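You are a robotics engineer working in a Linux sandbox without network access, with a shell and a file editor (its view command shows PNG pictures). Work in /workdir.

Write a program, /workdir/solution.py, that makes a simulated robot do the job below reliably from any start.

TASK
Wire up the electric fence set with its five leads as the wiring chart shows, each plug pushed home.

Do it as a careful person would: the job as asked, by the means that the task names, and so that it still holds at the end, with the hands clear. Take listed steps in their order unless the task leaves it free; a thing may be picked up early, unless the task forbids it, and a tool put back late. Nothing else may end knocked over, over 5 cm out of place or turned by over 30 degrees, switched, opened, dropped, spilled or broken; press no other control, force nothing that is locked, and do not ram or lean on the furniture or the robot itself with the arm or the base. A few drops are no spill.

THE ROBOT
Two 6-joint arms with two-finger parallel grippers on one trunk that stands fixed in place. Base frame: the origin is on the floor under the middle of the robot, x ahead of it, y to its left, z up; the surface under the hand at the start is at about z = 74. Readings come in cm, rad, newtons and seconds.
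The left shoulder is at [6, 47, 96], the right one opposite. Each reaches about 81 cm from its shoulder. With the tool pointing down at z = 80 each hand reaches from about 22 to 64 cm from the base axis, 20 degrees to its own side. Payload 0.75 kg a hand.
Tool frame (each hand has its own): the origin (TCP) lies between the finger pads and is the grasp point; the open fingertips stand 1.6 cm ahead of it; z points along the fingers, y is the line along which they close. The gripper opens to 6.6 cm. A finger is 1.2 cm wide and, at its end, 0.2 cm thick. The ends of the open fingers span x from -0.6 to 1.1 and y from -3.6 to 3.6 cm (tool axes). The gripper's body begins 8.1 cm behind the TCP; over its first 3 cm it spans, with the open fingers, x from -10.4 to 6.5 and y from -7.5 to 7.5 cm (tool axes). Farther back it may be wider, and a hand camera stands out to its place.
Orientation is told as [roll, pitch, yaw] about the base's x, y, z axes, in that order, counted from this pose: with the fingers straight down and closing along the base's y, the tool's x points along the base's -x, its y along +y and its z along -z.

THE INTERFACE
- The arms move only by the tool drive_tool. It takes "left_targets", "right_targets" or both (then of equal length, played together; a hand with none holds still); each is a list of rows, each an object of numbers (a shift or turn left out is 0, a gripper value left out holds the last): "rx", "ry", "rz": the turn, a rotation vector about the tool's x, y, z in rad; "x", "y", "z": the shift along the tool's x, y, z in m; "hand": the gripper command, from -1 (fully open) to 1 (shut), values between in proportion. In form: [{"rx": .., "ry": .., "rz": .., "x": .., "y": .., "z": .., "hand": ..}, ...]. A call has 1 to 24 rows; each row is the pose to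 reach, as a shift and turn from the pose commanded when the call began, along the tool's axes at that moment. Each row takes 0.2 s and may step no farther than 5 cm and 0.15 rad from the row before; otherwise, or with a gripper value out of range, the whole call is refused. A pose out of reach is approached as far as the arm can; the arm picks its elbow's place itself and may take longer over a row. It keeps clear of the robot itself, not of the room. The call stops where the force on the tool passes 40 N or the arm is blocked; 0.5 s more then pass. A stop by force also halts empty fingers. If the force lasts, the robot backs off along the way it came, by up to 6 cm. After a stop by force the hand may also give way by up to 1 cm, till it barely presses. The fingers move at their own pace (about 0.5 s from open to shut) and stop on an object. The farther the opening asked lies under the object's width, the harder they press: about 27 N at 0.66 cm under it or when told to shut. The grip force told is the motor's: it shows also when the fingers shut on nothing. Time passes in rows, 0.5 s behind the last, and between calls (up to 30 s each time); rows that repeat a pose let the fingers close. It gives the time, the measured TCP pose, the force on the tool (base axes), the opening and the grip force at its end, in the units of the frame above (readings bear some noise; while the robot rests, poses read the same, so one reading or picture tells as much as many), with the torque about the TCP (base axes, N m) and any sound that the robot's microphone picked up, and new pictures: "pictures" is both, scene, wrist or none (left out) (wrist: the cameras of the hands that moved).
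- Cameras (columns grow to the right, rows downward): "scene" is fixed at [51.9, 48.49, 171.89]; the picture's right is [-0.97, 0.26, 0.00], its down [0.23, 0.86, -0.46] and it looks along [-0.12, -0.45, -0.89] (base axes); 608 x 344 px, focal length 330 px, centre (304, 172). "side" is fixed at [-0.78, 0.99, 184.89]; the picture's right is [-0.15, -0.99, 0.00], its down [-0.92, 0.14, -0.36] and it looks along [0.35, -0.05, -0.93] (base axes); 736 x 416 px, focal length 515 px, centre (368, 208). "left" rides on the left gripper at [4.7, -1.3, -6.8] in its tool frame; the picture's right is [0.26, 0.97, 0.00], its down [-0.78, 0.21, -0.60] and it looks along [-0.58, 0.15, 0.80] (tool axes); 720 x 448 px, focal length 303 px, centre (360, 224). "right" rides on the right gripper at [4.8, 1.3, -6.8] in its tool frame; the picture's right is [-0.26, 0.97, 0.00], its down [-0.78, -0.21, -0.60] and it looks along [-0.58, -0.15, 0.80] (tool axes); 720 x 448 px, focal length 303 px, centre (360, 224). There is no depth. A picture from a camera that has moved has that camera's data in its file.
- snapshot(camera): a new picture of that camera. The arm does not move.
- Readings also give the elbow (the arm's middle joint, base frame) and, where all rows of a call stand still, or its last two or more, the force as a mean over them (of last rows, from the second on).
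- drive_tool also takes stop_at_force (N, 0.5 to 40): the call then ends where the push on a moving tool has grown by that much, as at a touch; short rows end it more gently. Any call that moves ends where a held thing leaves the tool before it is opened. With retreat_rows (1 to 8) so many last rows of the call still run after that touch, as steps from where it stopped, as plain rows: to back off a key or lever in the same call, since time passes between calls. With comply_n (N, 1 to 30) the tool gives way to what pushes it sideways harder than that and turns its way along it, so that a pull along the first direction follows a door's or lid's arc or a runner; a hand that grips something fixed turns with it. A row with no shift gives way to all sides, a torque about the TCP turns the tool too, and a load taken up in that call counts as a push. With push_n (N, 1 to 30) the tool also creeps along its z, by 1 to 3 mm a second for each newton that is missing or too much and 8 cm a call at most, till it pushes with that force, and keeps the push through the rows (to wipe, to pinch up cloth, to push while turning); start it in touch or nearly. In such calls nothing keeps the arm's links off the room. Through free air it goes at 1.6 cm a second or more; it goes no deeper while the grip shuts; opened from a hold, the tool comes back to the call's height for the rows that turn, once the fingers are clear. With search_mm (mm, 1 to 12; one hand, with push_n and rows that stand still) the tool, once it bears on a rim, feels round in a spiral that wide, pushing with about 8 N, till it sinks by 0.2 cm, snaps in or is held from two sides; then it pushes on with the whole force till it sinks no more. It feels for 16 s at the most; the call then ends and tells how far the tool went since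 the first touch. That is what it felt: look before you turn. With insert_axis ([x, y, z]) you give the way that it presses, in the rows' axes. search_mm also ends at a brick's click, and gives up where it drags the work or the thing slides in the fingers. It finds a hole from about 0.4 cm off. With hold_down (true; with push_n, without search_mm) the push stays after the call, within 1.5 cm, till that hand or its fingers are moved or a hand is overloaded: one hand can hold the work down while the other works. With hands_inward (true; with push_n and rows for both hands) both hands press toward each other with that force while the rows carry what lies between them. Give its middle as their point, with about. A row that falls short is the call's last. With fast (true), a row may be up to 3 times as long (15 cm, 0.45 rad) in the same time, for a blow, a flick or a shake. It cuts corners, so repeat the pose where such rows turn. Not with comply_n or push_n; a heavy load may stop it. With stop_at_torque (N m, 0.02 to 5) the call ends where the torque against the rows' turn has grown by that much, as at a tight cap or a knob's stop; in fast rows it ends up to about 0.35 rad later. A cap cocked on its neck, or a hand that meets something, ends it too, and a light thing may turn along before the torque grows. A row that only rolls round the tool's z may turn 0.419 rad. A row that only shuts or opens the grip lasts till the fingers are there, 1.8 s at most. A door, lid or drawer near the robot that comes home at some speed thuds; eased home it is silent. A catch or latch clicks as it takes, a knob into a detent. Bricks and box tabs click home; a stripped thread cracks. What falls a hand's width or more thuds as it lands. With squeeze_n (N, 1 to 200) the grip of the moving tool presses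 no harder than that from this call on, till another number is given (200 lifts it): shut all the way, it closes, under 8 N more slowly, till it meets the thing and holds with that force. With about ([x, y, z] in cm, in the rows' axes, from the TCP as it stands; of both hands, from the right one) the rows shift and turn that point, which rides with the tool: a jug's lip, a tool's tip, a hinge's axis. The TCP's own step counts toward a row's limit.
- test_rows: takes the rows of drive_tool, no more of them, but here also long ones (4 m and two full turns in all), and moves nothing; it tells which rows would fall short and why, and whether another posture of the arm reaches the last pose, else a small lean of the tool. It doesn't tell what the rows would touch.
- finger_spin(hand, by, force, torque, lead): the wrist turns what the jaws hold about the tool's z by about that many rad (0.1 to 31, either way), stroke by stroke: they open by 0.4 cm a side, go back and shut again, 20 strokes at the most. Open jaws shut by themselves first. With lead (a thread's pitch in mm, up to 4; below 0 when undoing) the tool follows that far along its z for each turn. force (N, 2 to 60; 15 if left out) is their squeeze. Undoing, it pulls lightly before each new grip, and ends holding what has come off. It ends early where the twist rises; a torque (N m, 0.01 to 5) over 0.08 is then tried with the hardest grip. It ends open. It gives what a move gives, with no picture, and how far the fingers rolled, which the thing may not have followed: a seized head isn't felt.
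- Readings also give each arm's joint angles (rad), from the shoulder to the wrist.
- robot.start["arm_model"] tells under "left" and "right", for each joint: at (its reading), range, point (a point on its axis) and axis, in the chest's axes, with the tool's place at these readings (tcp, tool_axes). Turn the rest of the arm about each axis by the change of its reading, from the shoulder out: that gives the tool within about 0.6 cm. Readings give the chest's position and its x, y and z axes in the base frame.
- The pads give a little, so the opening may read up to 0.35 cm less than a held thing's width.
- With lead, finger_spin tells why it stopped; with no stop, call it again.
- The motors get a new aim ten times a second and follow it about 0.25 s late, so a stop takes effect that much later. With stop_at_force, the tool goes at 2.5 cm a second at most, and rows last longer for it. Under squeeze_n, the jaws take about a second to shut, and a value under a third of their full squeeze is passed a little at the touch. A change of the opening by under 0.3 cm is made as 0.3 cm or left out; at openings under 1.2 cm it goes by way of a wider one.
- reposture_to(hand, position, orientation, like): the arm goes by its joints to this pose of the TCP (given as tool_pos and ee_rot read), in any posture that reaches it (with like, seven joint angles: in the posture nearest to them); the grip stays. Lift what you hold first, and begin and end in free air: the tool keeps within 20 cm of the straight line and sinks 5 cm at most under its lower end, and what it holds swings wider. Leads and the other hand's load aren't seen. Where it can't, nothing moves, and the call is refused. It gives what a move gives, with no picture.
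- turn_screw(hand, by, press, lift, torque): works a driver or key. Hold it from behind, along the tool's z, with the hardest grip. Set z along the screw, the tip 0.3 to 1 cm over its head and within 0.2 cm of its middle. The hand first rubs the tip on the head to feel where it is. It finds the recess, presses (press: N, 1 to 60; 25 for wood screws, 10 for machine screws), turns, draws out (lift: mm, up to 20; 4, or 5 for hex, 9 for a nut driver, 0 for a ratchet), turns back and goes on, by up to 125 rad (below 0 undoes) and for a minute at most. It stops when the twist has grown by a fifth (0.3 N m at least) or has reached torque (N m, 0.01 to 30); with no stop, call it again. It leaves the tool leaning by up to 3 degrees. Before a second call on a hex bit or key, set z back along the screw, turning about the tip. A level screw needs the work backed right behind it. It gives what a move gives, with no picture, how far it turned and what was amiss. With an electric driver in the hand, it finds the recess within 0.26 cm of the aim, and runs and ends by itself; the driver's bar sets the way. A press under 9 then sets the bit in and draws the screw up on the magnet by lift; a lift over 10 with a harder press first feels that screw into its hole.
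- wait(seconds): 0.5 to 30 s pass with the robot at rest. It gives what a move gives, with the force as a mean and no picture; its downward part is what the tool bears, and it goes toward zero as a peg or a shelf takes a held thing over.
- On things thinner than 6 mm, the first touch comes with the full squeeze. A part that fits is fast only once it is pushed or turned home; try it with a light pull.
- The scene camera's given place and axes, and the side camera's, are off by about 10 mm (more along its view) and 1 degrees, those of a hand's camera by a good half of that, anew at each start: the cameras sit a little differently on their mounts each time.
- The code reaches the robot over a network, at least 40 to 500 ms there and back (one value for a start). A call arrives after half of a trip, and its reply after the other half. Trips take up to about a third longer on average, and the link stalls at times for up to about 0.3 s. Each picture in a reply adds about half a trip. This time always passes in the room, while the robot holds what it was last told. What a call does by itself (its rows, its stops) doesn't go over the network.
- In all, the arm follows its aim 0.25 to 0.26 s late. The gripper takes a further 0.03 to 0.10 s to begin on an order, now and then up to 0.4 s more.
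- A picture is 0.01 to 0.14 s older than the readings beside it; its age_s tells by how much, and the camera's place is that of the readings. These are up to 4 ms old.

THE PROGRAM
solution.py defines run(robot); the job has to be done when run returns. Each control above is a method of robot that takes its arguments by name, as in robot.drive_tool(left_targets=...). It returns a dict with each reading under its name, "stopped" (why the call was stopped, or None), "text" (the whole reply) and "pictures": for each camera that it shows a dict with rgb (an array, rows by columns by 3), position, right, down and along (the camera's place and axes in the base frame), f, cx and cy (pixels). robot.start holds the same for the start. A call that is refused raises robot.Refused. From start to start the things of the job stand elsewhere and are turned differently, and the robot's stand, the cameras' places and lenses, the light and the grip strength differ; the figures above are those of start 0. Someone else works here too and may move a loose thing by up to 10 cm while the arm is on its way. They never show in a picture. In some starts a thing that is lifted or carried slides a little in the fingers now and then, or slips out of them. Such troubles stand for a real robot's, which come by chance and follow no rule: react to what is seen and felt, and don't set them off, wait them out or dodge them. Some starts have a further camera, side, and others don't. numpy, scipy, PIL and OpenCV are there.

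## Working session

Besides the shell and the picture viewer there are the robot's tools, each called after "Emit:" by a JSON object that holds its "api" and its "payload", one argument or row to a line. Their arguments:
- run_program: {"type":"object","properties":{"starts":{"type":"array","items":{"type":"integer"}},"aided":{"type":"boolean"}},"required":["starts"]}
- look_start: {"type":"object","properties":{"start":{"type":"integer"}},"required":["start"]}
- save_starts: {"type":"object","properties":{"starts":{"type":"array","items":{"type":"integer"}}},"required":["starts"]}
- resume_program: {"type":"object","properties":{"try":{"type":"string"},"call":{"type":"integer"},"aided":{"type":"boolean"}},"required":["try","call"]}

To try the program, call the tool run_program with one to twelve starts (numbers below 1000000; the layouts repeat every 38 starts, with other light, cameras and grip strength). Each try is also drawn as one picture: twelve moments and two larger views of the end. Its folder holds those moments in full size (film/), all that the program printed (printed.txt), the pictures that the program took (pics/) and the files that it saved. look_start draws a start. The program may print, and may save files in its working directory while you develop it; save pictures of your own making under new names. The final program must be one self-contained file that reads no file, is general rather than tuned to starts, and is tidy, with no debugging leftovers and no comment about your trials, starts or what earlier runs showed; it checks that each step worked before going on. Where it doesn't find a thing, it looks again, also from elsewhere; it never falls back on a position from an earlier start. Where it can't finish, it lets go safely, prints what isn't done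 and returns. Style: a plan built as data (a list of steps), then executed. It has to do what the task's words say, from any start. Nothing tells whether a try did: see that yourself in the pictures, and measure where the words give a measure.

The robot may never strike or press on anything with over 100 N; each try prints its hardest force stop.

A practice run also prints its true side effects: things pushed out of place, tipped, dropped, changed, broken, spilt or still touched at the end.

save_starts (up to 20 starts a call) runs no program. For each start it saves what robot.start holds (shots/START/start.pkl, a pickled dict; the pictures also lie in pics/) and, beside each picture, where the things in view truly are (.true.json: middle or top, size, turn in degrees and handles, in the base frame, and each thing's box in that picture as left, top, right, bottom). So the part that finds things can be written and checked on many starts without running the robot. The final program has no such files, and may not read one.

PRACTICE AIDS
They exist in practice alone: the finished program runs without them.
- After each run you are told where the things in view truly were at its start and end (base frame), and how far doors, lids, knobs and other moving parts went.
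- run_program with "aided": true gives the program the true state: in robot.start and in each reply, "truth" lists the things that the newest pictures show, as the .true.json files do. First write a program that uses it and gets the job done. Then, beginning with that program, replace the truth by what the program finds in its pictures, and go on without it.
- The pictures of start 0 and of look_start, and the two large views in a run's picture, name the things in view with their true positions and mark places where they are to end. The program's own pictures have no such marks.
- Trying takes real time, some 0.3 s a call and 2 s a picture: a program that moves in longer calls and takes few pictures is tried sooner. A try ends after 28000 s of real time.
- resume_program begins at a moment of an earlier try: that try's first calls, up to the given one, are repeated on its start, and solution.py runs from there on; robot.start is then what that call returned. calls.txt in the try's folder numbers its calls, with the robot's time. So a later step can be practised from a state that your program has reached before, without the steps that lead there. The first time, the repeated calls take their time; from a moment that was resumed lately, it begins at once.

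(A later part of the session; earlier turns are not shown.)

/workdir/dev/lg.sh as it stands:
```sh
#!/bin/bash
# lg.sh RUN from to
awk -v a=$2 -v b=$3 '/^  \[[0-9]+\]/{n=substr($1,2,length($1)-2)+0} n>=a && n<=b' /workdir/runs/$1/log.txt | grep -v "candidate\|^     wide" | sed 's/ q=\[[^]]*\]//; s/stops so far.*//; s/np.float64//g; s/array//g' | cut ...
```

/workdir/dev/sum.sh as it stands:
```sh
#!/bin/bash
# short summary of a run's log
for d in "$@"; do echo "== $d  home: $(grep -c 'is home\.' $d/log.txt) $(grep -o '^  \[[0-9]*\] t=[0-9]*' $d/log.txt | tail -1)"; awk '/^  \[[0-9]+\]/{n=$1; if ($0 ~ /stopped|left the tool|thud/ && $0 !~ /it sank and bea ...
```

Emit:
{"api": "run_program", "payload": {
  "starts": [172,175,166,156,158,174,161,163,177,185,187,154],
  "aided": true
}}

```text
start 172: the program ran to its end; ended at 1182 s after 739 calls; force stops 0; side effects: none; picture: runs/053_start172/film.png
truly, at the start (base frame, cm): yellow lead middle [40.1, 11.1, 74.3]; yellow jack plug middle [38.5, 28.7, 74.7], turned -175.0 degrees; yellow jack plug middle [41.7, -6.6, 74.7], turned -175.0 degrees; blue lead middle [29.4, 12.6, 74.3]; blue jack plug middle [25.9, 29.8, 74.7], turned -171.0 degrees; blue jack plug middle [31.4, -5.1, 74.7], turned -171.0 degrees; black lead middle [28.7, -6.8, 74.3]; black jack plug middle [28.8, 7.4, 74.7], turned 180.0 degrees; black jack plug middle [28.7, -21.0, 74.7], turned 180.0 degrees; red lead middle [31.0, -37.4, 74.3]; red jack plug middle [33.4, -19.9, 74.7], turned 172.0 degrees; red jack plug middle [28.6, -54.9, 74.7], turned 172.0 degrees; green lead middle [38.3, -32.7, 74.3]; green jack plug middle [40.5, -15.1, 74.7], turned 173.0 degrees; green jack plug middle [36.2, -50.2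, 74.7], turned 173.0 degrees
truly, at the end (base frame, cm): yellow lead middle [50.6, 12.4, 88.1]; yellow jack plug middle [50.0, 22.5, 80.5], turned -22.0 degrees; yellow jack plug middle [50.0, 1.2, 80.5], turned 87.0 degrees; blue lead middle [50.3, 2.1, 88.6]; blue jack plug middle [50.0, 12.0, 80.5], turned 128.0 degrees; blue jack plug middle [50.0, -4.0, 80.5], turned -142.0 degrees; black lead middle [51.6, -15.3, 87.5]; black jack plug middle [50.0, -9.2, 80.5], turned -81.0 degrees; black jack plug middle [50.0, -18.3, 80.5], turned 58.0 degrees; red lead middle [52.0, -34.1, 89.3]; red jack plug middle [50.0, -25.0, 80.5], turned -79.0 degrees; red jack plug middle [50.0, -41.5, 80.5], turned 17.0 degrees; green lead middle [51.3, -37.8, 88.8]; green jack plug middle [50.0, -30.7, 80.5], turned -32.0 degrees; green jack plug middle [50.0, -47.5, 80.5], turned 75.0 degrees

start 175: the program ran to its end; ended at 1015 s after 634 calls; force stops 0; side effects: none; picture: runs/053_start175/film.png
truly, at the start (base frame, cm): yellow lead middle [40.4, 15.4, 74.3]; yellow jack plug middle [42.2, 33.1, 74.7], turned 174.0 degrees; yellow jack plug middle [38.6, -2.2, 74.7], turned 174.0 degrees; blue lead middle [29.5, 12.9, 74.3]; blue jack plug middle [25.3, 30.1, 74.7], turned -166.0 degrees; blue jack plug middle [33.8, -4.3, 74.7], turned -166.0 degrees; black lead middle [26.0, -13.3, 74.3]; black jack plug middle [27.8, 0.8, 74.7], turned 173.0 degrees; black jack plug middle [24.2, -27.3, 74.7], turned 173.0 degrees; red lead middle [31.6, -34.5, 74.3]; red jack plug middle [32.2, -16.8, 74.7], turned 178.0 degrees; red jack plug middle [30.9, -52.2, 74.7], turned 178.0 degrees; green lead middle [42.9, -37.8, 74.3]; green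 jack plug middle [41.4, -19.9, 74.7], turned -172.0 degrees; green jack plug middle [46.3, -55.0, 74.7], turned -172.0 degrees
truly, at the end (base frame, cm): yellow lead middle [50.3, 17.4, 88.1]; yellow jack plug middle [50.0, 27.5, 80.5], turned -21.0 degrees; yellow jack plug middle [50.0, 6.2, 80.5], turned 94.0 degrees; blue lead middle [50.1, 10.5, 89.1]; blue jack plug middle [50.0, 17.0, 80.5], turned -21.0 degrees; blue jack plug middle [50.0, 1.0, 80.5], turned 79.0 degrees; black lead middle [52.1, -8.5, 88.2]; black jack plug middle [50.0, -4.2, 80.5], turned -83.0 degrees; black jack plug middle [50.0, -13.3, 80.5], turned 83.0 degrees; red lead middle [51.2, -28.6, 89.7]; red jack plug middle [50.0, -20.0, 80.5], turned -82.0 degrees; red jack plug middle [50.0, -36.5, 80.5], turned 37.0 degrees; green lead middle [50.9, -34.8, 89.7]; green jack plug middle [50.0, -25.7, 80.5], turned -82.0 degrees

start 166: the program ran to its end; ended at 1078 s after 665 calls; force stops 0; side effects: none; picture: runs/053_start166/film.png
truly, at the start (base frame, cm): yellow lead middle [38.4, 13.2, 74.3]; yellow jack plug middle [38.3, 31.0, 74.7], turned -180.0 degrees; yellow jack plug middle [38.5, -4.4, 74.7], turned -180.0 degrees; blue lead middle [23.4, 14.0, 74.3]; blue jack plug middle [23.8, 31.6, 74.7], turned 179.0 degrees; blue jack plug middle [22.9, -3.7, 74.7], turned 179.0 degrees; black lead middle [25.2, -3.0, 74.3]; black jack plug middle [25.2, 11.2, 74.7], turned -180.0 degrees; black jack plug middle [25.3, -17.2, 74.7], turned -180.0 degrees; red lead middle [34.1, -24.1, 74.3]; red jack plug middle [33.8, -6.3, 74.7], turned -177.0 degrees; red jack plug middle [35.6, -41.7, 74.7], turned -177.0 degrees; green lead middle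 [35.0, -33.4, 74.3]; green jack plug middle [35.2, -15.7, 74.7], turned 179.0 degrees; green jack plug middle [34.7, -51.1, 74.7], turned 179.0 degrees
truly, at the end (base frame, cm): yellow lead middle [50.2, 17.4, 88.3]; yellow jack plug middle [50.0, 27.5, 80.5], turned -22.0 degrees; yellow jack plug middle [50.0, 6.2, 80.5], turned 94.0 degrees; blue lead middle [49.0, 8.6, 89.6]; blue jack plug middle [50.0, 17.0, 80.5], turned -56.0 degrees; blue jack plug middle [50.0, 1.0, 80.5], turned -26.0 degrees; black lead middle [51.6, -8.5, 88.5]; black jack plug middle [50.0, -4.2, 80.5], turned -80.0 degrees; black jack plug middle [50.0, -13.3, 80.5], turned 109.0 degrees; red lead middle [51.7, -27.5, 88.4]; red jack plug middle [50.0, -20.0, 80.5], turned 9.0 degrees; red jack plug middle [50.0, -36.5, 80.5], turned 76.0 degrees; green lead middle [50.8, -35.4, 85.2]; green jack plug middle [50.0, -25.7, 80.5], turned -82.0 degrees

start 156: the program ran to its end; ended at 1289 s after 752 calls; force stops 0; side effects: none; picture: runs/053_start156/film.png
truly, at the start (base frame, cm): yellow lead middle [40.5, 18.0, 74.3]; yellow jack plug middle [41.6, 35.7, 74.7], turned 176.0 degrees; yellow jack plug middle [39.4, 0.3, 74.7], turned 176.0 degrees; blue lead middle [35.9, 13.5, 74.3]; blue jack plug middle [36.4, 31.2, 74.7], turned 178.0 degrees; blue jack plug middle [35.4, -4.2, 74.7], turned 178.0 degrees; black lead middle [30.3, -21.5, 74.3]; black jack plug middle [28.1, -7.6, 74.7], turned -178.0 degrees; black jack plug middle [35.4, -34.6, 74.7], turned -154.0 degrees; red lead middle [32.7, -37.7, 74.3]; red jack plug middle [32.9, -20.0, 74.7], turned 180.0 degrees; red jack plug middle [32.6, -55.4, 74.7], turned 179.0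 degrees; green lead middle [40.0, -33.7, 74.3]; green jack plug middle [39.1, -16.1, 74.7], turned -177.0 degrees; green jack plug middle [41.0, -51.4, 74.7], turned -177.0 degrees; wiring chart middle [73.6, -12.8, 87.4], turned -99.0 degrees
truly, at the end (base frame, cm): yellow lead middle [51.0, 17.3, 88.2]; yellow jack plug middle [50.0, 27.5, 80.5], turned -22.0 degrees; blue lead middle [50.4, 10.4, 89.2]; blue jack plug middle [50.0, 17.0, 80.5], turned -24.0 degrees; blue jack plug middle [50.0, 1.0, 80.5], turned 83.0 degrees; black lead middle [52.0, -7.4, 86.9]; black jack plug middle [50.0, -4.2, 80.5], turned -81.0 degrees; black jack plug middle [50.0, -13.3, 80.5], turned 84.0 degrees; red lead middle [51.4, -28.6, 89.6]; red jack plug middle [50.0, -20.0, 80.5], turned -80.0 degrees; red jack plug middle [50.0, -36.5, 80.5], turned 32.0 degrees; green lead middle [51.1, -34.6, 89.5]; green jack plug middle [50.0, -25.7, 80.5], turned -92.0 degrees; green jack plug middle [50.0, -42.5, 80.5], turned 16.0 degrees

start 158: the program ran to its end; ended at 1092 s after 661 calls; force stops 0; side effects: none; picture: runs/053_start158/film.png
truly, at the start (base frame, cm): yellow lead middle [41.4, 7.6, 74.3]; yellow jack plug middle [42.8, 25.2, 74.7], turned 175.0 degrees; yellow jack plug middle [40.1, -10.1, 74.7], turned 175.0 degrees; blue lead middle [35.2, 8.4, 74.3]; blue jack plug middle [34.8, 26.1, 74.7], turned -179.0 degrees; blue jack plug middle [35.7, -9.3, 74.7], turned -179.0 degrees; black lead middle [28.9, -26.8, 74.3]; black jack plug middle [30.5, -12.7, 74.7], turned 174.0 degrees; black jack plug middle [27.4, -40.9, 74.7], turned 174.0 degrees; red lead middle [34.7, -45.7, 74.4]; red jack plug middle [34.8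, -27.9, 74.7], turned 178.0 degrees; red jack plug middle [34.9, -63.4, 74.7], turned -180.0 degrees; green lead middle [36.1, -42.2, 74.3]; green jack plug middle [41.0, -25.6, 74.7], turned 172.0 degrees; green jack plug middle [29.4, -58.4, 74.7], turned 161.0 degrees
truly, at the end (base frame, cm): yellow lead middle [50.4, 7.3, 88.1]; yellow jack plug middle [50.0, 17.5, 80.5], turned -2.0 degrees; yellow jack plug middle [50.0, -3.8, 80.5], turned 85.0 degrees; blue lead middle [50.9, -2.1, 89.6]; blue jack plug middle [50.0, 7.0, 80.5], turned -83.0 degrees; blue jack plug middle [50.0, -9.0, 80.5], turned 28.0 degrees; black lead middle [52.2, -18.3, 88.1]; black jack plug middle [50.0, -14.2, 80.5], turned -80.0 degrees; black jack plug middle [50.0, -23.3, 80.5], turned 105.0 degrees; red lead middle [51.8, -39.0, 89.3]; red jack plug middle [50.0, -30.0, 80.5], turned -76.0 degrees; red jack plug middle [50.0, -46.5, 80.5], turned 74.0 degrees; green lead middle [51.5, -42.8, 89.1]; green jack plug middle [50.0, -35.7, 80.5], turned -59.0 degrees; green jack plug middle [50.0, -52.5, 80.5], turned 104.0 degrees

start 174: the program ran to its end; ended at 997 s after 622 calls; force stops 0; side effects: none; picture: runs/053_start174/film.png
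truly, at the start (base frame, cm): yellow lead middle [38.7, 14.4, 74.3]; yellow jack plug middle [38.7, 32.1, 74.7], turned 180.0 degrees; yellow jack plug middle [38.7, -3.3, 74.7], turned 180.0 degrees; blue lead middle [31.4, 17.1, 74.3]; blue jack plug middle [27.7, 34.4, 74.7], turned -168.0 degrees; blue jack plug middle [35.1, -0.3, 74.7], turned -168.0 degrees; black lead middle [25.5, -7.3, 74.3]; black jack plug middle [27.1, 6.8, 74.7], turned 173.0 degrees; black jack plug middle [23.9, -21.4, 74.7], turned 173.0 degrees; red lead middle [41.2, -37.6, 74.4]; red jack plug middle [34.7, -21.4, 74.7], turned -151.0 degrees; red jack plug middle [43.5, -55.2, 74.7], turned -180.0 degrees; green lead middle [38.9, -33.7, 74.3]; green jack plug middle [39.8, -16.3, 74.7], turned -178.0 degrees; green jack plug middle [37.1, -51.1, 74.7], turned 176.0 degrees
truly, at the end (base frame, cm): yellow lead middle [50.4, 16.6, 88.6]; yellow jack plug middle [50.0, 27.5, 80.5], turned -96.0 degrees; yellow jack plug middle [50.0, 6.2, 80.5], turned 26.0 degrees; blue lead middle [50.3, 10.5, 89.1]; blue jack plug middle [50.0, 17.0, 80.5], turned -38.0 degrees; blue jack plug middle [50.0, 1.0, 80.5], turned 80.0 degrees; black lead middle [51.5, -8.7, 88.5]; black jack plug middle [50.0, -4.2, 80.5], turned -81.0 degrees; black jack plug middle [50.0, -13.3, 80.5], turned 67.0 degrees; red lead middle [52.7, -28.6, 89.1]; red jack plug middle [50.0, -20.0, 80.5], turned -85.0 degrees; red jack plug middle [50.0, -36.5, 80.5], turned 74.0 degrees; green lead middle [50.4, -32.8, 89.1]; green jack plug middle [50.0, -25.7, 80.5], turned -35.0 degrees; green jack plug middle [50.0, -42.5, 80.5], turned 74.0 degrees

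start 161: the program ran to its end; ended at 1067 s after 659 calls; force stops 0; side effects: none; picture: runs/053_start161/film.png
truly, at the start (base frame, cm): yellow lead middle [38.6, 15.8, 74.3]; yellow jack plug middle [39.2, 33.5, 74.7], turned 178.0 degrees; yellow jack plug middle [38.0, -1.9, 74.7], turned 178.0 degrees; blue lead middle [28.8, 9.3, 74.4]; blue jack plug middle [32.7, 26.4, 74.7], turned 165.0 degrees; blue jack plug middle [23.3, -7.7, 74.7], turned 165.0 degrees; black lead middle [26.1, -5.4, 74.3]; black jack plug middle [26.9, 8.8, 74.7], turned 176.0 degrees; black jack plug middle [25.2, -19.5, 74.7], turned 176.0 degrees; red lead middle [36.1, -39.8, 74.3]; red jack plug middle [32.7, -22.5, 74.7], turned -169.0 degrees; red jack plug middle [39.6, -57.2, 74.7], turned -169.0 degrees; green lead middle [39.0, -30.5, 74.3]; green jack plug middle [39.0, -12.8, 74.7], turned 180.0 degrees; green jack plug middle [39.0, -48.2, 74.7], turned -180.0 degrees; wiring chart middle [72.4, -10.8, 87.4], turned -86.0 degrees
truly, at the end (base frame, cm): yellow lead middle [50.3, 17.4, 88.2]; yellow jack plug middle [50.0, 27.5, 80.5], turned -21.0 degrees; yellow jack plug middle [50.0, 6.2, 80.5], turned 97.0 degrees; blue lead middle [48.9, 9.1, 89.8]; blue jack plug middle [50.0, 17.0, 80.5], turned -74.0 degrees; blue jack plug middle [50.0, 1.0, 80.5], turned 7.0 degrees; black lead middle [52.1, -10.4, 86.1]; black jack plug middle [50.0, -4.2, 80.5], turned -83.0 degrees; black jack plug middle [50.0, -13.3, 80.5], turned 111.0 degrees; red lead middle [50.2, -28.8, 83.9]; red jack plug middle [50.0, -20.0, 80.5], turned -85.0 degrees; red jack plug middle [50.0, -36.5, 80.5], turned 16.0 degrees; green lead middle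 [49.9, -32.8, 89.0]; green jack plug middle [50.0, -25.7, 80.5], turned -8.0 degrees; green jack plug middle [50.0, -42.5, 80.5], turned 78.0 degrees

start 163: the program ran to its end; ended at 1180 s after 737 calls; force stops 0; side effects: none; picture: runs/053_start163/film.png
truly, at the start (base frame, cm): yellow lead middle [50.4, 10.6, 74.3]; yellow jack plug middle [49.4, 28.3, 74.7], turned -177.0 degrees; yellow jack plug middle [51.4, -7.1, 74.7], turned -177.0 degrees; blue lead middle [46.0, 9.1, 74.3]; blue jack plug middle [45.4, 26.7, 74.7], turned -178.0 degrees; blue jack plug middle [46.6, -8.6, 74.7], turned -178.0 degrees; black lead middle [35.2, -7.2, 74.3]; black jack plug middle [33.2, 6.8, 74.7], turned -172.0 degrees; black jack plug middle [37.3, -21.3, 74.7], turned -172.0 degrees; red lead middle [42.9, -31.6, 74.3]; red jack plug middle [42.2, -13.9, 74.7], turned -178.0 degrees; red jack plug middle [43.7, -49.2, 74.7], turned -178.0 degrees; green lead middle [51.4, -39.5, 74.3]; green jack plug middle [50.5, -21.9, 74.7], turned -177.0 degrees; green jack plug middle [52.4, -57.2, 74.7], turned -177.0 degrees
truly, at the end (base frame, cm): yellow lead middle [61.1, 11.3, 88.5]; yellow jack plug middle [60.0, 22.5, 80.5], turned -91.0 degrees; yellow jack plug middle [60.0, 1.2, 80.5], turned 16.0 degrees; blue lead middle [61.2, 2.1, 89.0]; blue jack plug middle [60.0, 12.0, 80.5], turned -98.0 degrees; blue jack plug middle [60.0, -4.0, 80.5], turned 47.0 degrees; black lead middle [62.0, -13.2, 87.8]; black jack plug middle [60.0, -9.2, 80.5], turned -85.0 degrees; black jack plug middle [60.0, -18.3, 80.5], turned 99.0 degrees; red lead middle [61.3, -33.7, 89.7]; red jack plug middle [60.0, -25.0, 80.5], turned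 -93.0 degrees; red jack plug middle [60.0, -41.5, 80.5], turned 55.0 degrees; green lead middle [61.2, -39.6, 89.6]; green jack plug middle [60.0, -30.7, 80.5], turned -101.0 degrees; green jack plug middle [60.0, -47.5, 80.5], turned 51.0 degrees

start 177: the program ran to its end; ended at 1096 s after 664 calls; force stops 0; side effects: none; picture: runs/053_start177/film.png
truly, at the start (base frame, cm): yellow lead middle [38.3, 19.3, 74.3]; yellow jack plug middle [39.2, 37.0, 74.7], turned 177.0 degrees; yellow jack plug middle [37.4, 1.6, 74.7], turned 177.0 degrees; blue lead middle [28.8, 14.6, 74.3]; blue jack plug middle [25.7, 31.9, 74.7], turned -173.0 degrees; blue jack plug middle [30.0, -3.2, 74.7], turned -173.0 degrees; black lead middle [28.1, -7.0, 74.3]; black jack plug middle [28.6, 7.3, 74.7], turned 179.0 degrees; black jack plug middle [28.1, -21.1, 74.7], turned 179.0 degrees; red lead middle [37.2, -41.1, 74.3]; red jack plug middle [33.8, -23.7, 74.7], turned -169.0 degrees; red jack plug middle [40.6, -58.4, 74.7], turned -169.0 degrees; green lead middle [30.9, -26.7, 74.3]; green jack plug middle [34.9, -9.4, 74.7], turned 168.0 degrees; green jack plug middle [27.9, -44.1, 74.7], turned 168.0 degrees
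truly, at the end (base frame, cm): yellow lead middle [50.8, 17.3, 88.2]; yellow jack plug middle [50.0, 27.5, 80.5], turned -24.0 degrees; yellow jack plug middle [50.0, 6.2, 80.5], turned 93.0 degrees; blue lead middle [51.9, 10.1, 84.6]; blue jack plug middle [50.0, 17.0, 80.5], turned 160.0 degrees; blue jack plug middle [50.0, 1.0, 80.5], turned -98.0 degrees; black lead middle [51.5, -9.1, 88.6]; black jack plug middle [50.0, -4.2, 80.5], turned -86.0 degrees; black jack plug middle [50.0, -13.3, 80.5], turned 47.0 degrees; red lead middle [51.7, -29.2, 89.2]; red jack plug middle [50.0, -20.0, 80.5], turned -84.0 degrees; red jack plug middle [50.0, -36.5, 80.5], turned 73.0 degrees; green lead middle [50.3, -35.8, 84.3]; green jack plug middle [50.0, -25.7, 80.5], turned -85.0 degrees; green jack plug middle [50.0, -42.5, 80.5], turned 20.0 degrees

start 185: the program ran to its end; ended at 1057 s after 649 calls; force stops 0; side effects: none; picture: runs/053_start185/film.png
truly, at the start (base frame, cm): yellow lead middle [45.4, 16.8, 74.3]; yellow jack plug middle [46.6, 34.5, 74.7], turned 176.0 degrees; yellow jack plug middle [44.2, -0.9, 74.7], turned 176.0 degrees; blue lead middle [27.4, 5.3, 74.3]; blue jack plug middle [27.4, 22.9, 74.7], turned 180.0 degrees; blue jack plug middle [27.3, -12.4, 74.7], turned 180.0 degrees; black lead middle [32.4, 0.3, 74.3]; black jack plug middle [33.3, 14.5, 74.7], turned 176.0 degrees; black jack plug middle [31.4, -13.9, 74.7], turned 176.0 degrees; red lead middle [35.7, -27.0, 74.4]; red jack plug middle [39.0, -9.5, 74.7], turned 164.0 degrees; green lead middle [39.3, -26.2, 74.3]; green jack plug middle [35.2, -9.1, 74.7], turned -172.0 degrees; green jack plug middle [42.9, -43.6, 74.7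], turned -173.0 degrees; wiring chart middle [80.0, -15.2, 87.4], turned -104.0 degrees
truly, at the end (base frame, cm): yellow lead middle [55.3, 17.4, 88.2]; yellow jack plug middle [55.0, 27.5, 80.5], turned -20.0 degrees; yellow jack plug middle [55.0, 6.2, 80.5], turned 95.0 degrees; blue lead middle [54.7, 10.6, 88.9]; blue jack plug middle [55.0, 17.0, 80.5], turned -23.0 degrees; blue jack plug middle [55.0, 1.0, 80.5], turned 83.0 degrees; black lead middle [56.3, -7.3, 87.3]; black jack plug middle [55.0, -4.2, 80.5], turned -11.0 degrees; black jack plug middle [55.0, -13.3, 80.5], turned 77.0 degrees; red lead middle [57.0, -28.6, 89.5]; red jack plug middle [55.0, -20.0, 80.5], turned -97.0 degrees; red jack plug middle [55.0, -36.5, 80.5], turned 57.0 degrees; green lead middle [55.9, -32.8, 89.1]; green jack plug middle [55.0, -25.7, 80.5], turned -46.0 degrees; green jack plug middle [55.0, -42.5, 80.5], turned 84.0 degrees

start 187: the program ran to its end; ended at 1046 s after 647 calls; force stops 0; side effects: none; picture: runs/053_start187/film.png
truly, at the start (base frame, cm): yellow lead middle [37.7, 25.6, 74.3]; yellow jack plug middle [38.8, 43.3, 74.7], turned 176.0 degrees; yellow jack plug middle [36.6, 8.0, 74.7], turned 176.0 degrees; blue lead middle [22.6, 20.9, 74.3]; blue jack plug middle [23.1, 38.5, 74.7], turned 178.0 degrees; blue jack plug middle [22.0, 3.2, 74.7], turned 178.0 degrees; black lead middle [27.8, -5.1, 74.3]; black jack plug middle [28.2, 9.1, 74.7], turned 178.0 degrees; black jack plug middle [27.4, -19.3, 74.7], turned 178.0 degrees; red lead middle [29.1, -19.1, 74.3]; red jack plug middle [32.3, -1.7, 74.7], turned 169.0 degrees; red jack plug middle [25.9, -36.5, 74.7], turned 169.0 degrees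; green lead middle [40.3, -16.8, 74.3]; green jack plug middle [41.5, 0.9, 74.7], turned 176.0 degrees; green jack plug middle [39.1, -34.4, 74.7], turned 176.0 degrees; wiring chart middle [68.4, 9.7, 87.4], turned -91.0 degrees
truly, at the end (base frame, cm): yellow lead middle [50.6, 27.4, 88.0]; yellow jack plug middle [50.0, 37.5, 80.5], turned -24.0 degrees; yellow jack plug middle [50.0, 16.2, 80.5], turned 95.0 degrees; blue lead middle [49.1, 18.7, 89.7]; blue jack plug middle [50.0, 27.0, 80.5], turned -76.0 degrees; blue jack plug middle [50.0, 11.0, 80.5], turned -9.0 degrees; black lead middle [50.6, 2.8, 87.7]; black jack plug middle [50.0, 5.8, 80.5], turned -47.0 degrees; black jack plug middle [50.0, -3.3, 80.5], turned 98.0 degrees; red lead middle [51.0, -18.8, 89.8]; red jack plug middle [50.0, -10.0, 80.5], turned -81.0 degrees; red jack plug middle [50.0, -26.5, 80.5], turned 31.0 degrees; green lead middle [51.4, -24.4, 89.6]; green jack plug middle [50.0, -15.7, 80.5], turned -94.0 degrees; green jack plug middle [50.0, -32.5, 80.5], turned 42.0 degrees

start 154: the program ran to its end; ended at 1234 s after 726 calls; force stops 0; side effects: none; picture: runs/053_start154/film.png
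truly, at the start (base frame, cm): yellow lead middle [39.6, 14.6, 74.3]; yellow jack plug middle [41.6, 32.2, 74.7], turned 174.0 degrees; yellow jack plug middle [37.7, -2.9, 74.7], turned 174.0 degrees; blue lead middle [32.7, 16.7, 74.3]; blue jack plug middle [31.5, 34.4, 74.7], turned -176.0 degrees; blue jack plug middle [33.9, -1.0, 74.7], turned -176.0 degrees; black lead middle [25.4, -16.5, 74.3]; black jack plug middle [22.8, -2.6, 74.7], turned -169.0 degrees; black jack plug middle [28.1, -30.5, 74.7], turned -169.0 degrees; red lead middle [29.0, -31.9, 74.3]; red jack plug middle [30.9, -14.3, 74.7], turned 174.0 degrees; red jack plug middle [27.1, -49.5, 74.7], turned 174.0 degrees; green lead middle [42.4, -23.1, 74.3]; green jack plug middle [42.4, -5.4, 74.7], turned -180.0 degrees; green jack plug middle [42.4, -40.8, 74.7], turned -180.0 degrees; wiring chart middle [74.4, -8.2, 87.4], turned -80.0 degrees
truly, at the end (base frame, cm): yellow lead middle [50.1, 17.4, 88.1]; yellow jack plug middle [50.0, 27.5, 80.5], turned -3.0 degrees; yellow jack plug middle [50.0, 6.2, 80.5], turned 95.0 degrees; blue lead middle [50.1, 10.2, 89.2]; blue jack plug middle [50.0, 17.0, 80.5], turned -4.0 degrees; blue jack plug middle [50.0, 1.0, 80.5], turned 77.0 degrees; black lead middle [51.5, -7.3, 87.3]; black jack plug middle [50.0, -4.2, 80.5], turned -44.0 degrees; black jack plug middle [50.0, -13.3, 80.5], turned 75.0 degrees; red lead middle [51.3, -29.7, 84.1]; red jack plug middle [50.0, -20.0, 80.5], turned -86.0 degrees; red jack plug middle [50.0, -36.5, 80.5], turned 15.0 degrees; green lead middle [49.7, -32.9, 89.2]; green jack plug middle [50.0, -25.7, 80.5], turned 8.0 degrees; green jack plug middle [50.0, -42.5, 80.5], turned 91.0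 degrees
```

```bash
cd /workdir; bash dev/sum.sh runs/053_*; for s in 175 166 156; do grep "^   gap" runs/053_start$s/log.txt | tail -2; done; grep -A2 "^   gap" runs/053_start175/log.txt | tail -4 | cut -c1-400
```

```text
== runs/053_start154  home: 10   [726] t=1234
[258]  yellow lead's second end: the yellow plug does not sit well in the fingers.
[412]  blue lead's second end: the blue plug does not sit well in the fingers.
== runs/053_start156  home: 10   [752] t=1289
[284]  green lead's second end: the plug has shifted in the fingers.
[348] green TESTE TERRA gap 0.37 0.66 1
[738] red TESTE CERCA gap 0.45 0.65 1
== runs/053_start158  home: 10   [661] t=1092
[117]  yellow lead's second end: the yellow plug does not sit well in the fingers.
== runs/053_start161  home: 10   [659] t=1066
== runs/053_start163  home: 10   [737] t=1180
[127]  green lead's second end: the green plug does not sit well in the fingers.
== runs/053_start166  home: 10   [665] t=1078
== runs/053_start172  home: 10   [739] t=1182
[80] yellow REGULADOR SOL gap 0.24 0.80 1
[520]  black lead's second end: the black plug does not sit well in the fingers.
[650] blue BATERIA 12 gap 0.44 0.76 1
== runs/053_start174  home: 10   [622] t=997
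== runs/053_start175  home: 10   [634] t=1015
[613] black ELETRIFICADOR 12 gap 2.01 0.46 0
== runs/053_start177  home: 10   [664] t=1096
[243]  red lead's second end: the red plug does not sit well in the fingers.
== runs/053_start185  home: 10   [649] t=1057
== runs/053_start187  home: 10   [647] t=1046
   gap 2.01 support 0.46 snap 0 hole [ 49.85 -13.09  80.26]
   gap 0.01 support 0.82 snap 1 hole [ 49.85 -13.09  80.26]
   gap 0.01 support 0.84 snap 1 hole [49.91 17.21 80.19]
   gap 0.01 support 0.83 snap 1 hole [50.13  1.14 80.26]
   gap 0.45 support 0.65 snap 1 hole [ 49.68 -36.49  80.18]
   gap 0.01 support 0.63 snap 1 hole [ 49.68 -36.49  80.18]
--
   gap 0.01 support 0.82 snap 1 hole [ 49.85 -13.09  80.26]
   truth [('bla', [50.0, -13.3, 80.5], 83.0, 0)]
The black plug in ELETRIFICADOR 12 V is home.
```

```bash
cd /workdir; ls runs/053_start175 runs/053_start175/film; bash dev/lg.sh 053_start175 596 622 170; echo; bash dev/lg.sh 053_start156 268 300 170
```

```text
runs/053_start175:
calls.txt
d
film
film.png
log.txt
pics
printed.txt
solution.py
tab.txt

runs/053_start175/film:
00_0s.png
01_36s.png
02_89s.png
03_116s.png
04_167s.png
05_238s.png
06_333s.png
07_457s.png
08_628s.png
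09_735s.png
10_861s.png
11_1015s.png
  [596] t=943 r n=1 p=[ 49.19 -13.16  85.67] e=[-0.12 -0.01 -0.79] F=[ 4  6 -4] w=1.23   
   miss [ 0.94  0.81 -0.29] held back 0.00
  [597] t=944 r n=1 p=[ 49.29 -13.14  85.74] e=[-0.06 -0.    0.87] F=[-3 -3  1] w=1.23   
   miss [-0.03  0.26 -0.98] held back 0.07
  [598] t=945 r n=1 p=[ 49.4  -13.02  85.7 ] e=[0.03 0.07 0.83] F=[-3 -3  2] w=1.23   
   miss [-1.2  -1.   -0.58] held back 0.15
  [599] t=946 r n=1 p=[ 49.31 -13.13  85.6 ] e=[ 0.01  0.01 -0.87] F=[ 6  4 -4] w=1.23   
   miss [-0.07  0.13  0.45] held back 0.05
  [600] t=947 r n=1 p=[ 49.4  -13.12  85.47] e=[0.38 0.35 1.22] F=[1 0 4] w=1.23   
   miss [-1.44  0.18  1.73] held back 0.04
  [601] t=947 r n=1 p=[ 49.43 -13.16  85.37] e=[0.48 0.22 1.23] F=[4 1 4] w=1.23   
   miss [-1.83  0.52  2.63] held back 0.06
   entry depth 0.26
  [602] t=948 r n=2 p=[ 49.25 -13.13  85.03] e=[0.01 0.13 0.85] F=[-3 -3  6] w=1.02   
     push 0 off [-1.15  0.05 36.68] rot [ 0.12 -0.13  0.17]
  [603] t=949 r n=2 p=[ 49.27 -13.12  85.03] e=[0.01 0.15 1.2 ] F=[-4 -4  7] w=1.02   
     push 0 off [-0.95  0.15 36.68] rot [ 0.12 -0.12  0.17]
  [604] t=951 r n=7 p=[ 49.36 -13.14  85.02] e=[0.21 0.23 1.45] F=[-1 -2  8] w=1.02   
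     push 2 off [-0.14 -0.02 36.59] rot [-0.14 -0.13  0.42]
  [605] t=953 r n=7 p=[ 49.31 -13.1   84.99] e=[0.29 0.37 1.83] F=[-3 -1 11] w=1.02   
     push 4 off [-0.67  0.32 36.26] rot [ 0.13 -0.29  0.18]
   light push depth 0.66
  [606] t=954 r n=1 p=[ 49.28 -13.09  85.01] e=[-0.02  0.01  0.02] F=[1 1 3] w=1.02   
  [607] t=972 r n=3 p=[ 50.01 -12.98  84.52] e=[ 0.7   0.12 -0.47] F=[ 6 -4 12] w=0.99   the right tool went since the first touch: [0.57, 0.06, -0.51]
  [608] t=972 r n=1 p=[ 50.02 -12.97  84.52] e=[ 0.01  0.01 -0.  ] F=[ 6 -5 12] w=0.99   
  [609] t=973 r n=2 p=[ 50.13 -12.87  84.54] e=[-0.34 -0.27 -1.61] F=[ 2 -6  5] w=0.99   
   felt depth 1.08
  [610] t=975 r n=3 p=[ 50.19 -12.93  84.55] e=[ 0.06 -0.06  0.01] F=[1 2 0] w=2.58   
  [611] t=976 r n=3 p=[ 47.84 -11.89  85.27] e=[-0.92  1.02 -1.4 ] F=[ 4  3 -4] w=2.58   
  [612] t=978 r n=3 p=[ 48.9  -12.9   85.91] e=[-0.06  0.09 -0.74] F=[ 2  5 -3] w=2.58   
  [613] t=978 r n=1 p=[ 48.9  -12.91  85.92] e=[-0.05  0.09 -0.71] F=[ 2  5 -3] w=2.58 PIC  
   gap 2.01 support 0.46 snap 0 hole [ 49.85 -13.09  80.26]
   truth [('bla', [50.0, -13.4, 82.6], 84.0, 2)]
  [614] t=980 r n=3 p=[ 49.15 -12.85  85.09] e=[0.   0.27 1.05] F=[-4 -4  2] w=2.58   
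  [615] t=981 r n=1 p=[ 48.97 -13.14  84.7 ] e=[0.15 0.4  1.15] F=[-1  2  2] w=2.58   
  [616] t=982 r n=4 p=[ 48.94 -13.16  84.65] e=[0.2  0.46 1.21] F=[2 2 2] w=1.26   
   regrip
  [617] t=983 r n=2 p=[ 49.08 -13.04  84.57] e=[0.11 0.14 1.13] F=[-7 -6  6] w=1.26   
     push 0 off [ 0.32  0.34 30.36] rot [ 0.33  0.28 -0.38]
  [618] t=985 r n=7 p=[ 49.13 -13.06  84.54] e=[0.28 0.23 1.42] F=[-1 -1  6] w=1.26   
     push 2 off [ 0.84  0.21 30.08] rot [ 0.05  0.44 -0.19]
  [619] t=987 r n=7 p=[ 49.12 -13.12  84.46] e=[0.4  0.28 1.77] F=[-1  1  8] w=1.26   
     push 4 off [ 0.72 -0.31 29.34] rot [-0.15  0.42 -0.31]
  [620] t=989 r n=7 p=[ 49.06 -13.11  84.35] e=[0.55 0.28 2.14] F=[0 0 8] w=1.26   
     push 6 off [ 0.1  -0.24 28.21] rot [-0.15  0.25 -0.25]
  [621] t=991 r n=7 p=[ 48.94 -13.12  83.78] e=[0.44 0.26 1.82] F=[0 0 7] w=1.26   
     push 6 off [-1.18 -0.42 22.41] rot [ 0.27 -0.14 -0.33]
  [622] t=993 r n=7 p=[ 48.97 -13.08  83.61] e=[0.44 0.3  2.22] F=[-5 -2 14] w=1.26   
     push 6 off [-0.74  0.1  20.76] rot [-0.17  0.4  -0.34]

  [268] t=473 r n=1 p=[ 48.6  -42.18  84.85] e=[0.   0.01 0.  ] F=[2 0 4] w=1.26 PIC  
  [269] t=474 r n=3 p=[ 48.24 -42.21  85.71] e=[-0.23  0.01 -1.14] F=[ 4  1 -5] w=1.26   
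  [270] t=476 r n=2 p=[ 48.6  -42.07  86.41] e=[-0.38  0.03 -0.81] F=[-2  0 -5] w=1.26   
  [271] t=477 r n=2 p=[ 48.87 -42.17  85.96] e=[-0.17  0.04  0.59] F=[-3 -1  2] w=1.26 PIC  
   held [ 1.79 -0.02  0.71] back 1.55 depth 0.84 angle 94.9 skew -0.5 tip [ 4.77 -0.05  0.45] 0.54
  [272] t=478 r n=1 p=[ 48.74 -42.33  85.8 ] e=[-0.13 -0.16 -0.16] F=[-2  0 -3] w=1.26   
  [273] t=480 r n=4 p=[ 48.71 -42.26  89.25] e=[ 0.15  0.1  -0.5 ] F=[ 4  2 -6] w=1.26   
spot [ 41.16 -45.26  74.69] [ 0.5  -0.87  0.  ] cost 4.1
  [274] t=485 r n=24 p=[ 40.5  -41.29  83.06] e=[ 0.16 -0.23  0.44] F=[-5 -4  2] w=1.26   
  [275] t=487 r n=6 p=[ 38.95 -41.18  78.4 ] e=[ 0.12 -0.07  0.47] F=[-4 -2  2] w=1.26   
  [276] t=488 r n=2 p=[ 39.08 -41.14  78.32] e=[0.04 0.06 0.42] F=[-2  0  1] w=1.33   
  [277] t=490 r n=5 p=[ 39.82 -43.18  76.37] e=[0.4  0.43 0.65] F=[0 2 2] w=1.33   
  [278] t=491 r n=2 p=[ 40.16 -43.37  75.71] e=[ 0.13 -0.08  0.61] F=[-4 -2  6] w=1.33   
  [279] t=492 r n=1 p=[ 40.21 -43.33  75.52] e=[ 0.12 -0.18  0.54] F=[-3 -4  5] w=1.33   
  [280] t=493 r n=1 p=[ 40.21 -43.28  75.45] e=[0.72 0.18 0.83] F=[ 4 -3  8] w=1.33   
  [281] t=494 r n=1 p=[ 40.21 -43.28  75.44] e=[0.72 0.16 0.88] F=[-1 -2 15] w=1.33   
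   sunk, miss [ 0.36 -0.17 -0.24] up 0.41 Fz 14.7
  [282] t=495 r n=1 p=[ 40.2  -43.29  75.46] e=[-0.01 -0.01  0.02] F=[-1 -1  6] w=1.33   
  [283] t=496 r n=3 p=[ 40.22 -43.21  75.45] e=[0.01 0.06 0.01] F=[ 0 -3  4] w=2.81   
  [284] t=498 r n=6 p=[ 38.1  -39.88  82.96] e=[-0.52 -0.29 -0.83] F=[ 2 -1 -4] w=2.81   
Could not plug in the green lead's second end: the plug has shifted in the fingers.
  [285] t=503 r n=18 p=[ 33.13 -34.66 104.16] e=[ 0.24  0.3  -0.65] F=[ 0  1 -5] w=2.81   
  [286] t=504 r n=3 p=[ 33.14 -34.65 104.32] e=[ 0.05  0.07 -0.62] F=[-1  0 -4] w=1.33 PIC  
found green [(([ 39.33, -46.3 ,  74.72]), ([-0.26, -0.96,  0.  ]), (0.94))] expected [([ 41.39, -46.55,  74.57])]
   truth [('gre', [50.0, -25.7, 80.5], -92.0, 0), ('gre', [39.4, -47.5, 74.7], 165.0, 90)]
plug in green TESTE TERRA right [ 39.33 -46.3   74.72]
  [287] t=508 r n=9 p=[ 32.45 -37.75  83.77] e=[0.45 0.17 0.48] F=[1 1 3] w=1.33   
  [288] t=509 r n=3 p=[ 32.44 -37.74  83.66] e=[0.31 0.28 0.44] F=[1 0 2] w=1.33 PIC  
   size up [ 39.25 -46.39  74.53] [-0.26 -0.96  0.01] -> [-0.27 -0.96  0.01] planes 0.82
   sized [ 39.07 -46.22  74.69] [-0.27 -0.96  0.01] 0.61
   truth [('gre', [50.0, -25.7, 80.5], -92.0, 0), ('gre', [39.4, -47.5, 74.7], 165.0, 90)]
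grasp [80.  0.] cost 3.5
  [289] t=514 r n=16 p=[ 39.11 -44.77  80.61] e=[-0.4   0.32  0.38] F=[-4  0  3] w=2.81 PIC  
   refind [ 39.25 -46.28  74.69] [-0.25 -0.97 -0.01] moved [ 0.18 -0.05  0.  ] 0.99 1
  [290] t=516 r n=4 p=[ 39.45 -45.75  77.55] e=[0.67 0.21 0.71] F=[2 0 4] w=2.81 PIC  
   refind [ 39.25 -46.3   74.69] [-0.26 -0.97 -0.01] moved [-0.01 -0.03  0.  ] 0.79 1
  [291] t=518 r n=2 p=[ 39.36 -45.81  76.41] e=[0.61 0.17 0.71] F=[1 0 2] w=2.81   
  [292] t=519 r n=1 p=[ 39.28 -45.81  76.18] e=[0.53 0.19 0.7 ] F=[0 0 3] w=2.81   
  [293] t=520 r n=1 p=[ 39.38 -45.83  75.92] e=[-0.03  0.07  0.43] F=[-4  0  2] w=2.81   
  [294] t=520 r n=1 p=[ 39.43 -45.83  75.92] e=[-0.02 -0.11  0.59] F=[-3 -1  2] w=2.81   
  [295] t=522 r n=1 p=[ 39.42 -45.72  75.81] e=[0.66 0.08 0.71] F=[2 0 2] w=2.81   
   sunk, miss [-0.07 -0.02  0.01] up -0.02 Fz 2.0
  [296] t=522 r n=1 p=[ 39.34 -45.74  75.81] e=[-0.08 -0.02  0.  ] F=[ 2  0 -2] w=2.81   
  [297] t=524 r n=4 p=[ 39.33 -45.73  75.82] e=[-0.09 -0.01  0.01] F=[1 0 0] w=1.26   
  [298] t=526 r n=4 p=[ 39.39 -45.72  79.34] e=[-0.49 -0.1  -0.74] F=[-1  0 -4] w=1.26   
  [299] t=526 r n=1 p=[ 39.33 -45.7   79.39] e=[-0.61 -0.05 -0.72] F=[-1  0 -4] w=1.26 PIC  
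   held [1.64 0.   1.39] back 1.40 depth 1.25 angle 84.3 skew 0.4 tip [4.62 0.03 1.68] 0.68
spot [ 38.16 -45.7   74.69] [ 0.17 -0.98  0.  ] cost 2.5
  [300] t=529 r n=7 p=[ 37.25 -41.12  78.41] e=[0.49 0.17 0.55] F=[1 0 1] w=1.26   
```

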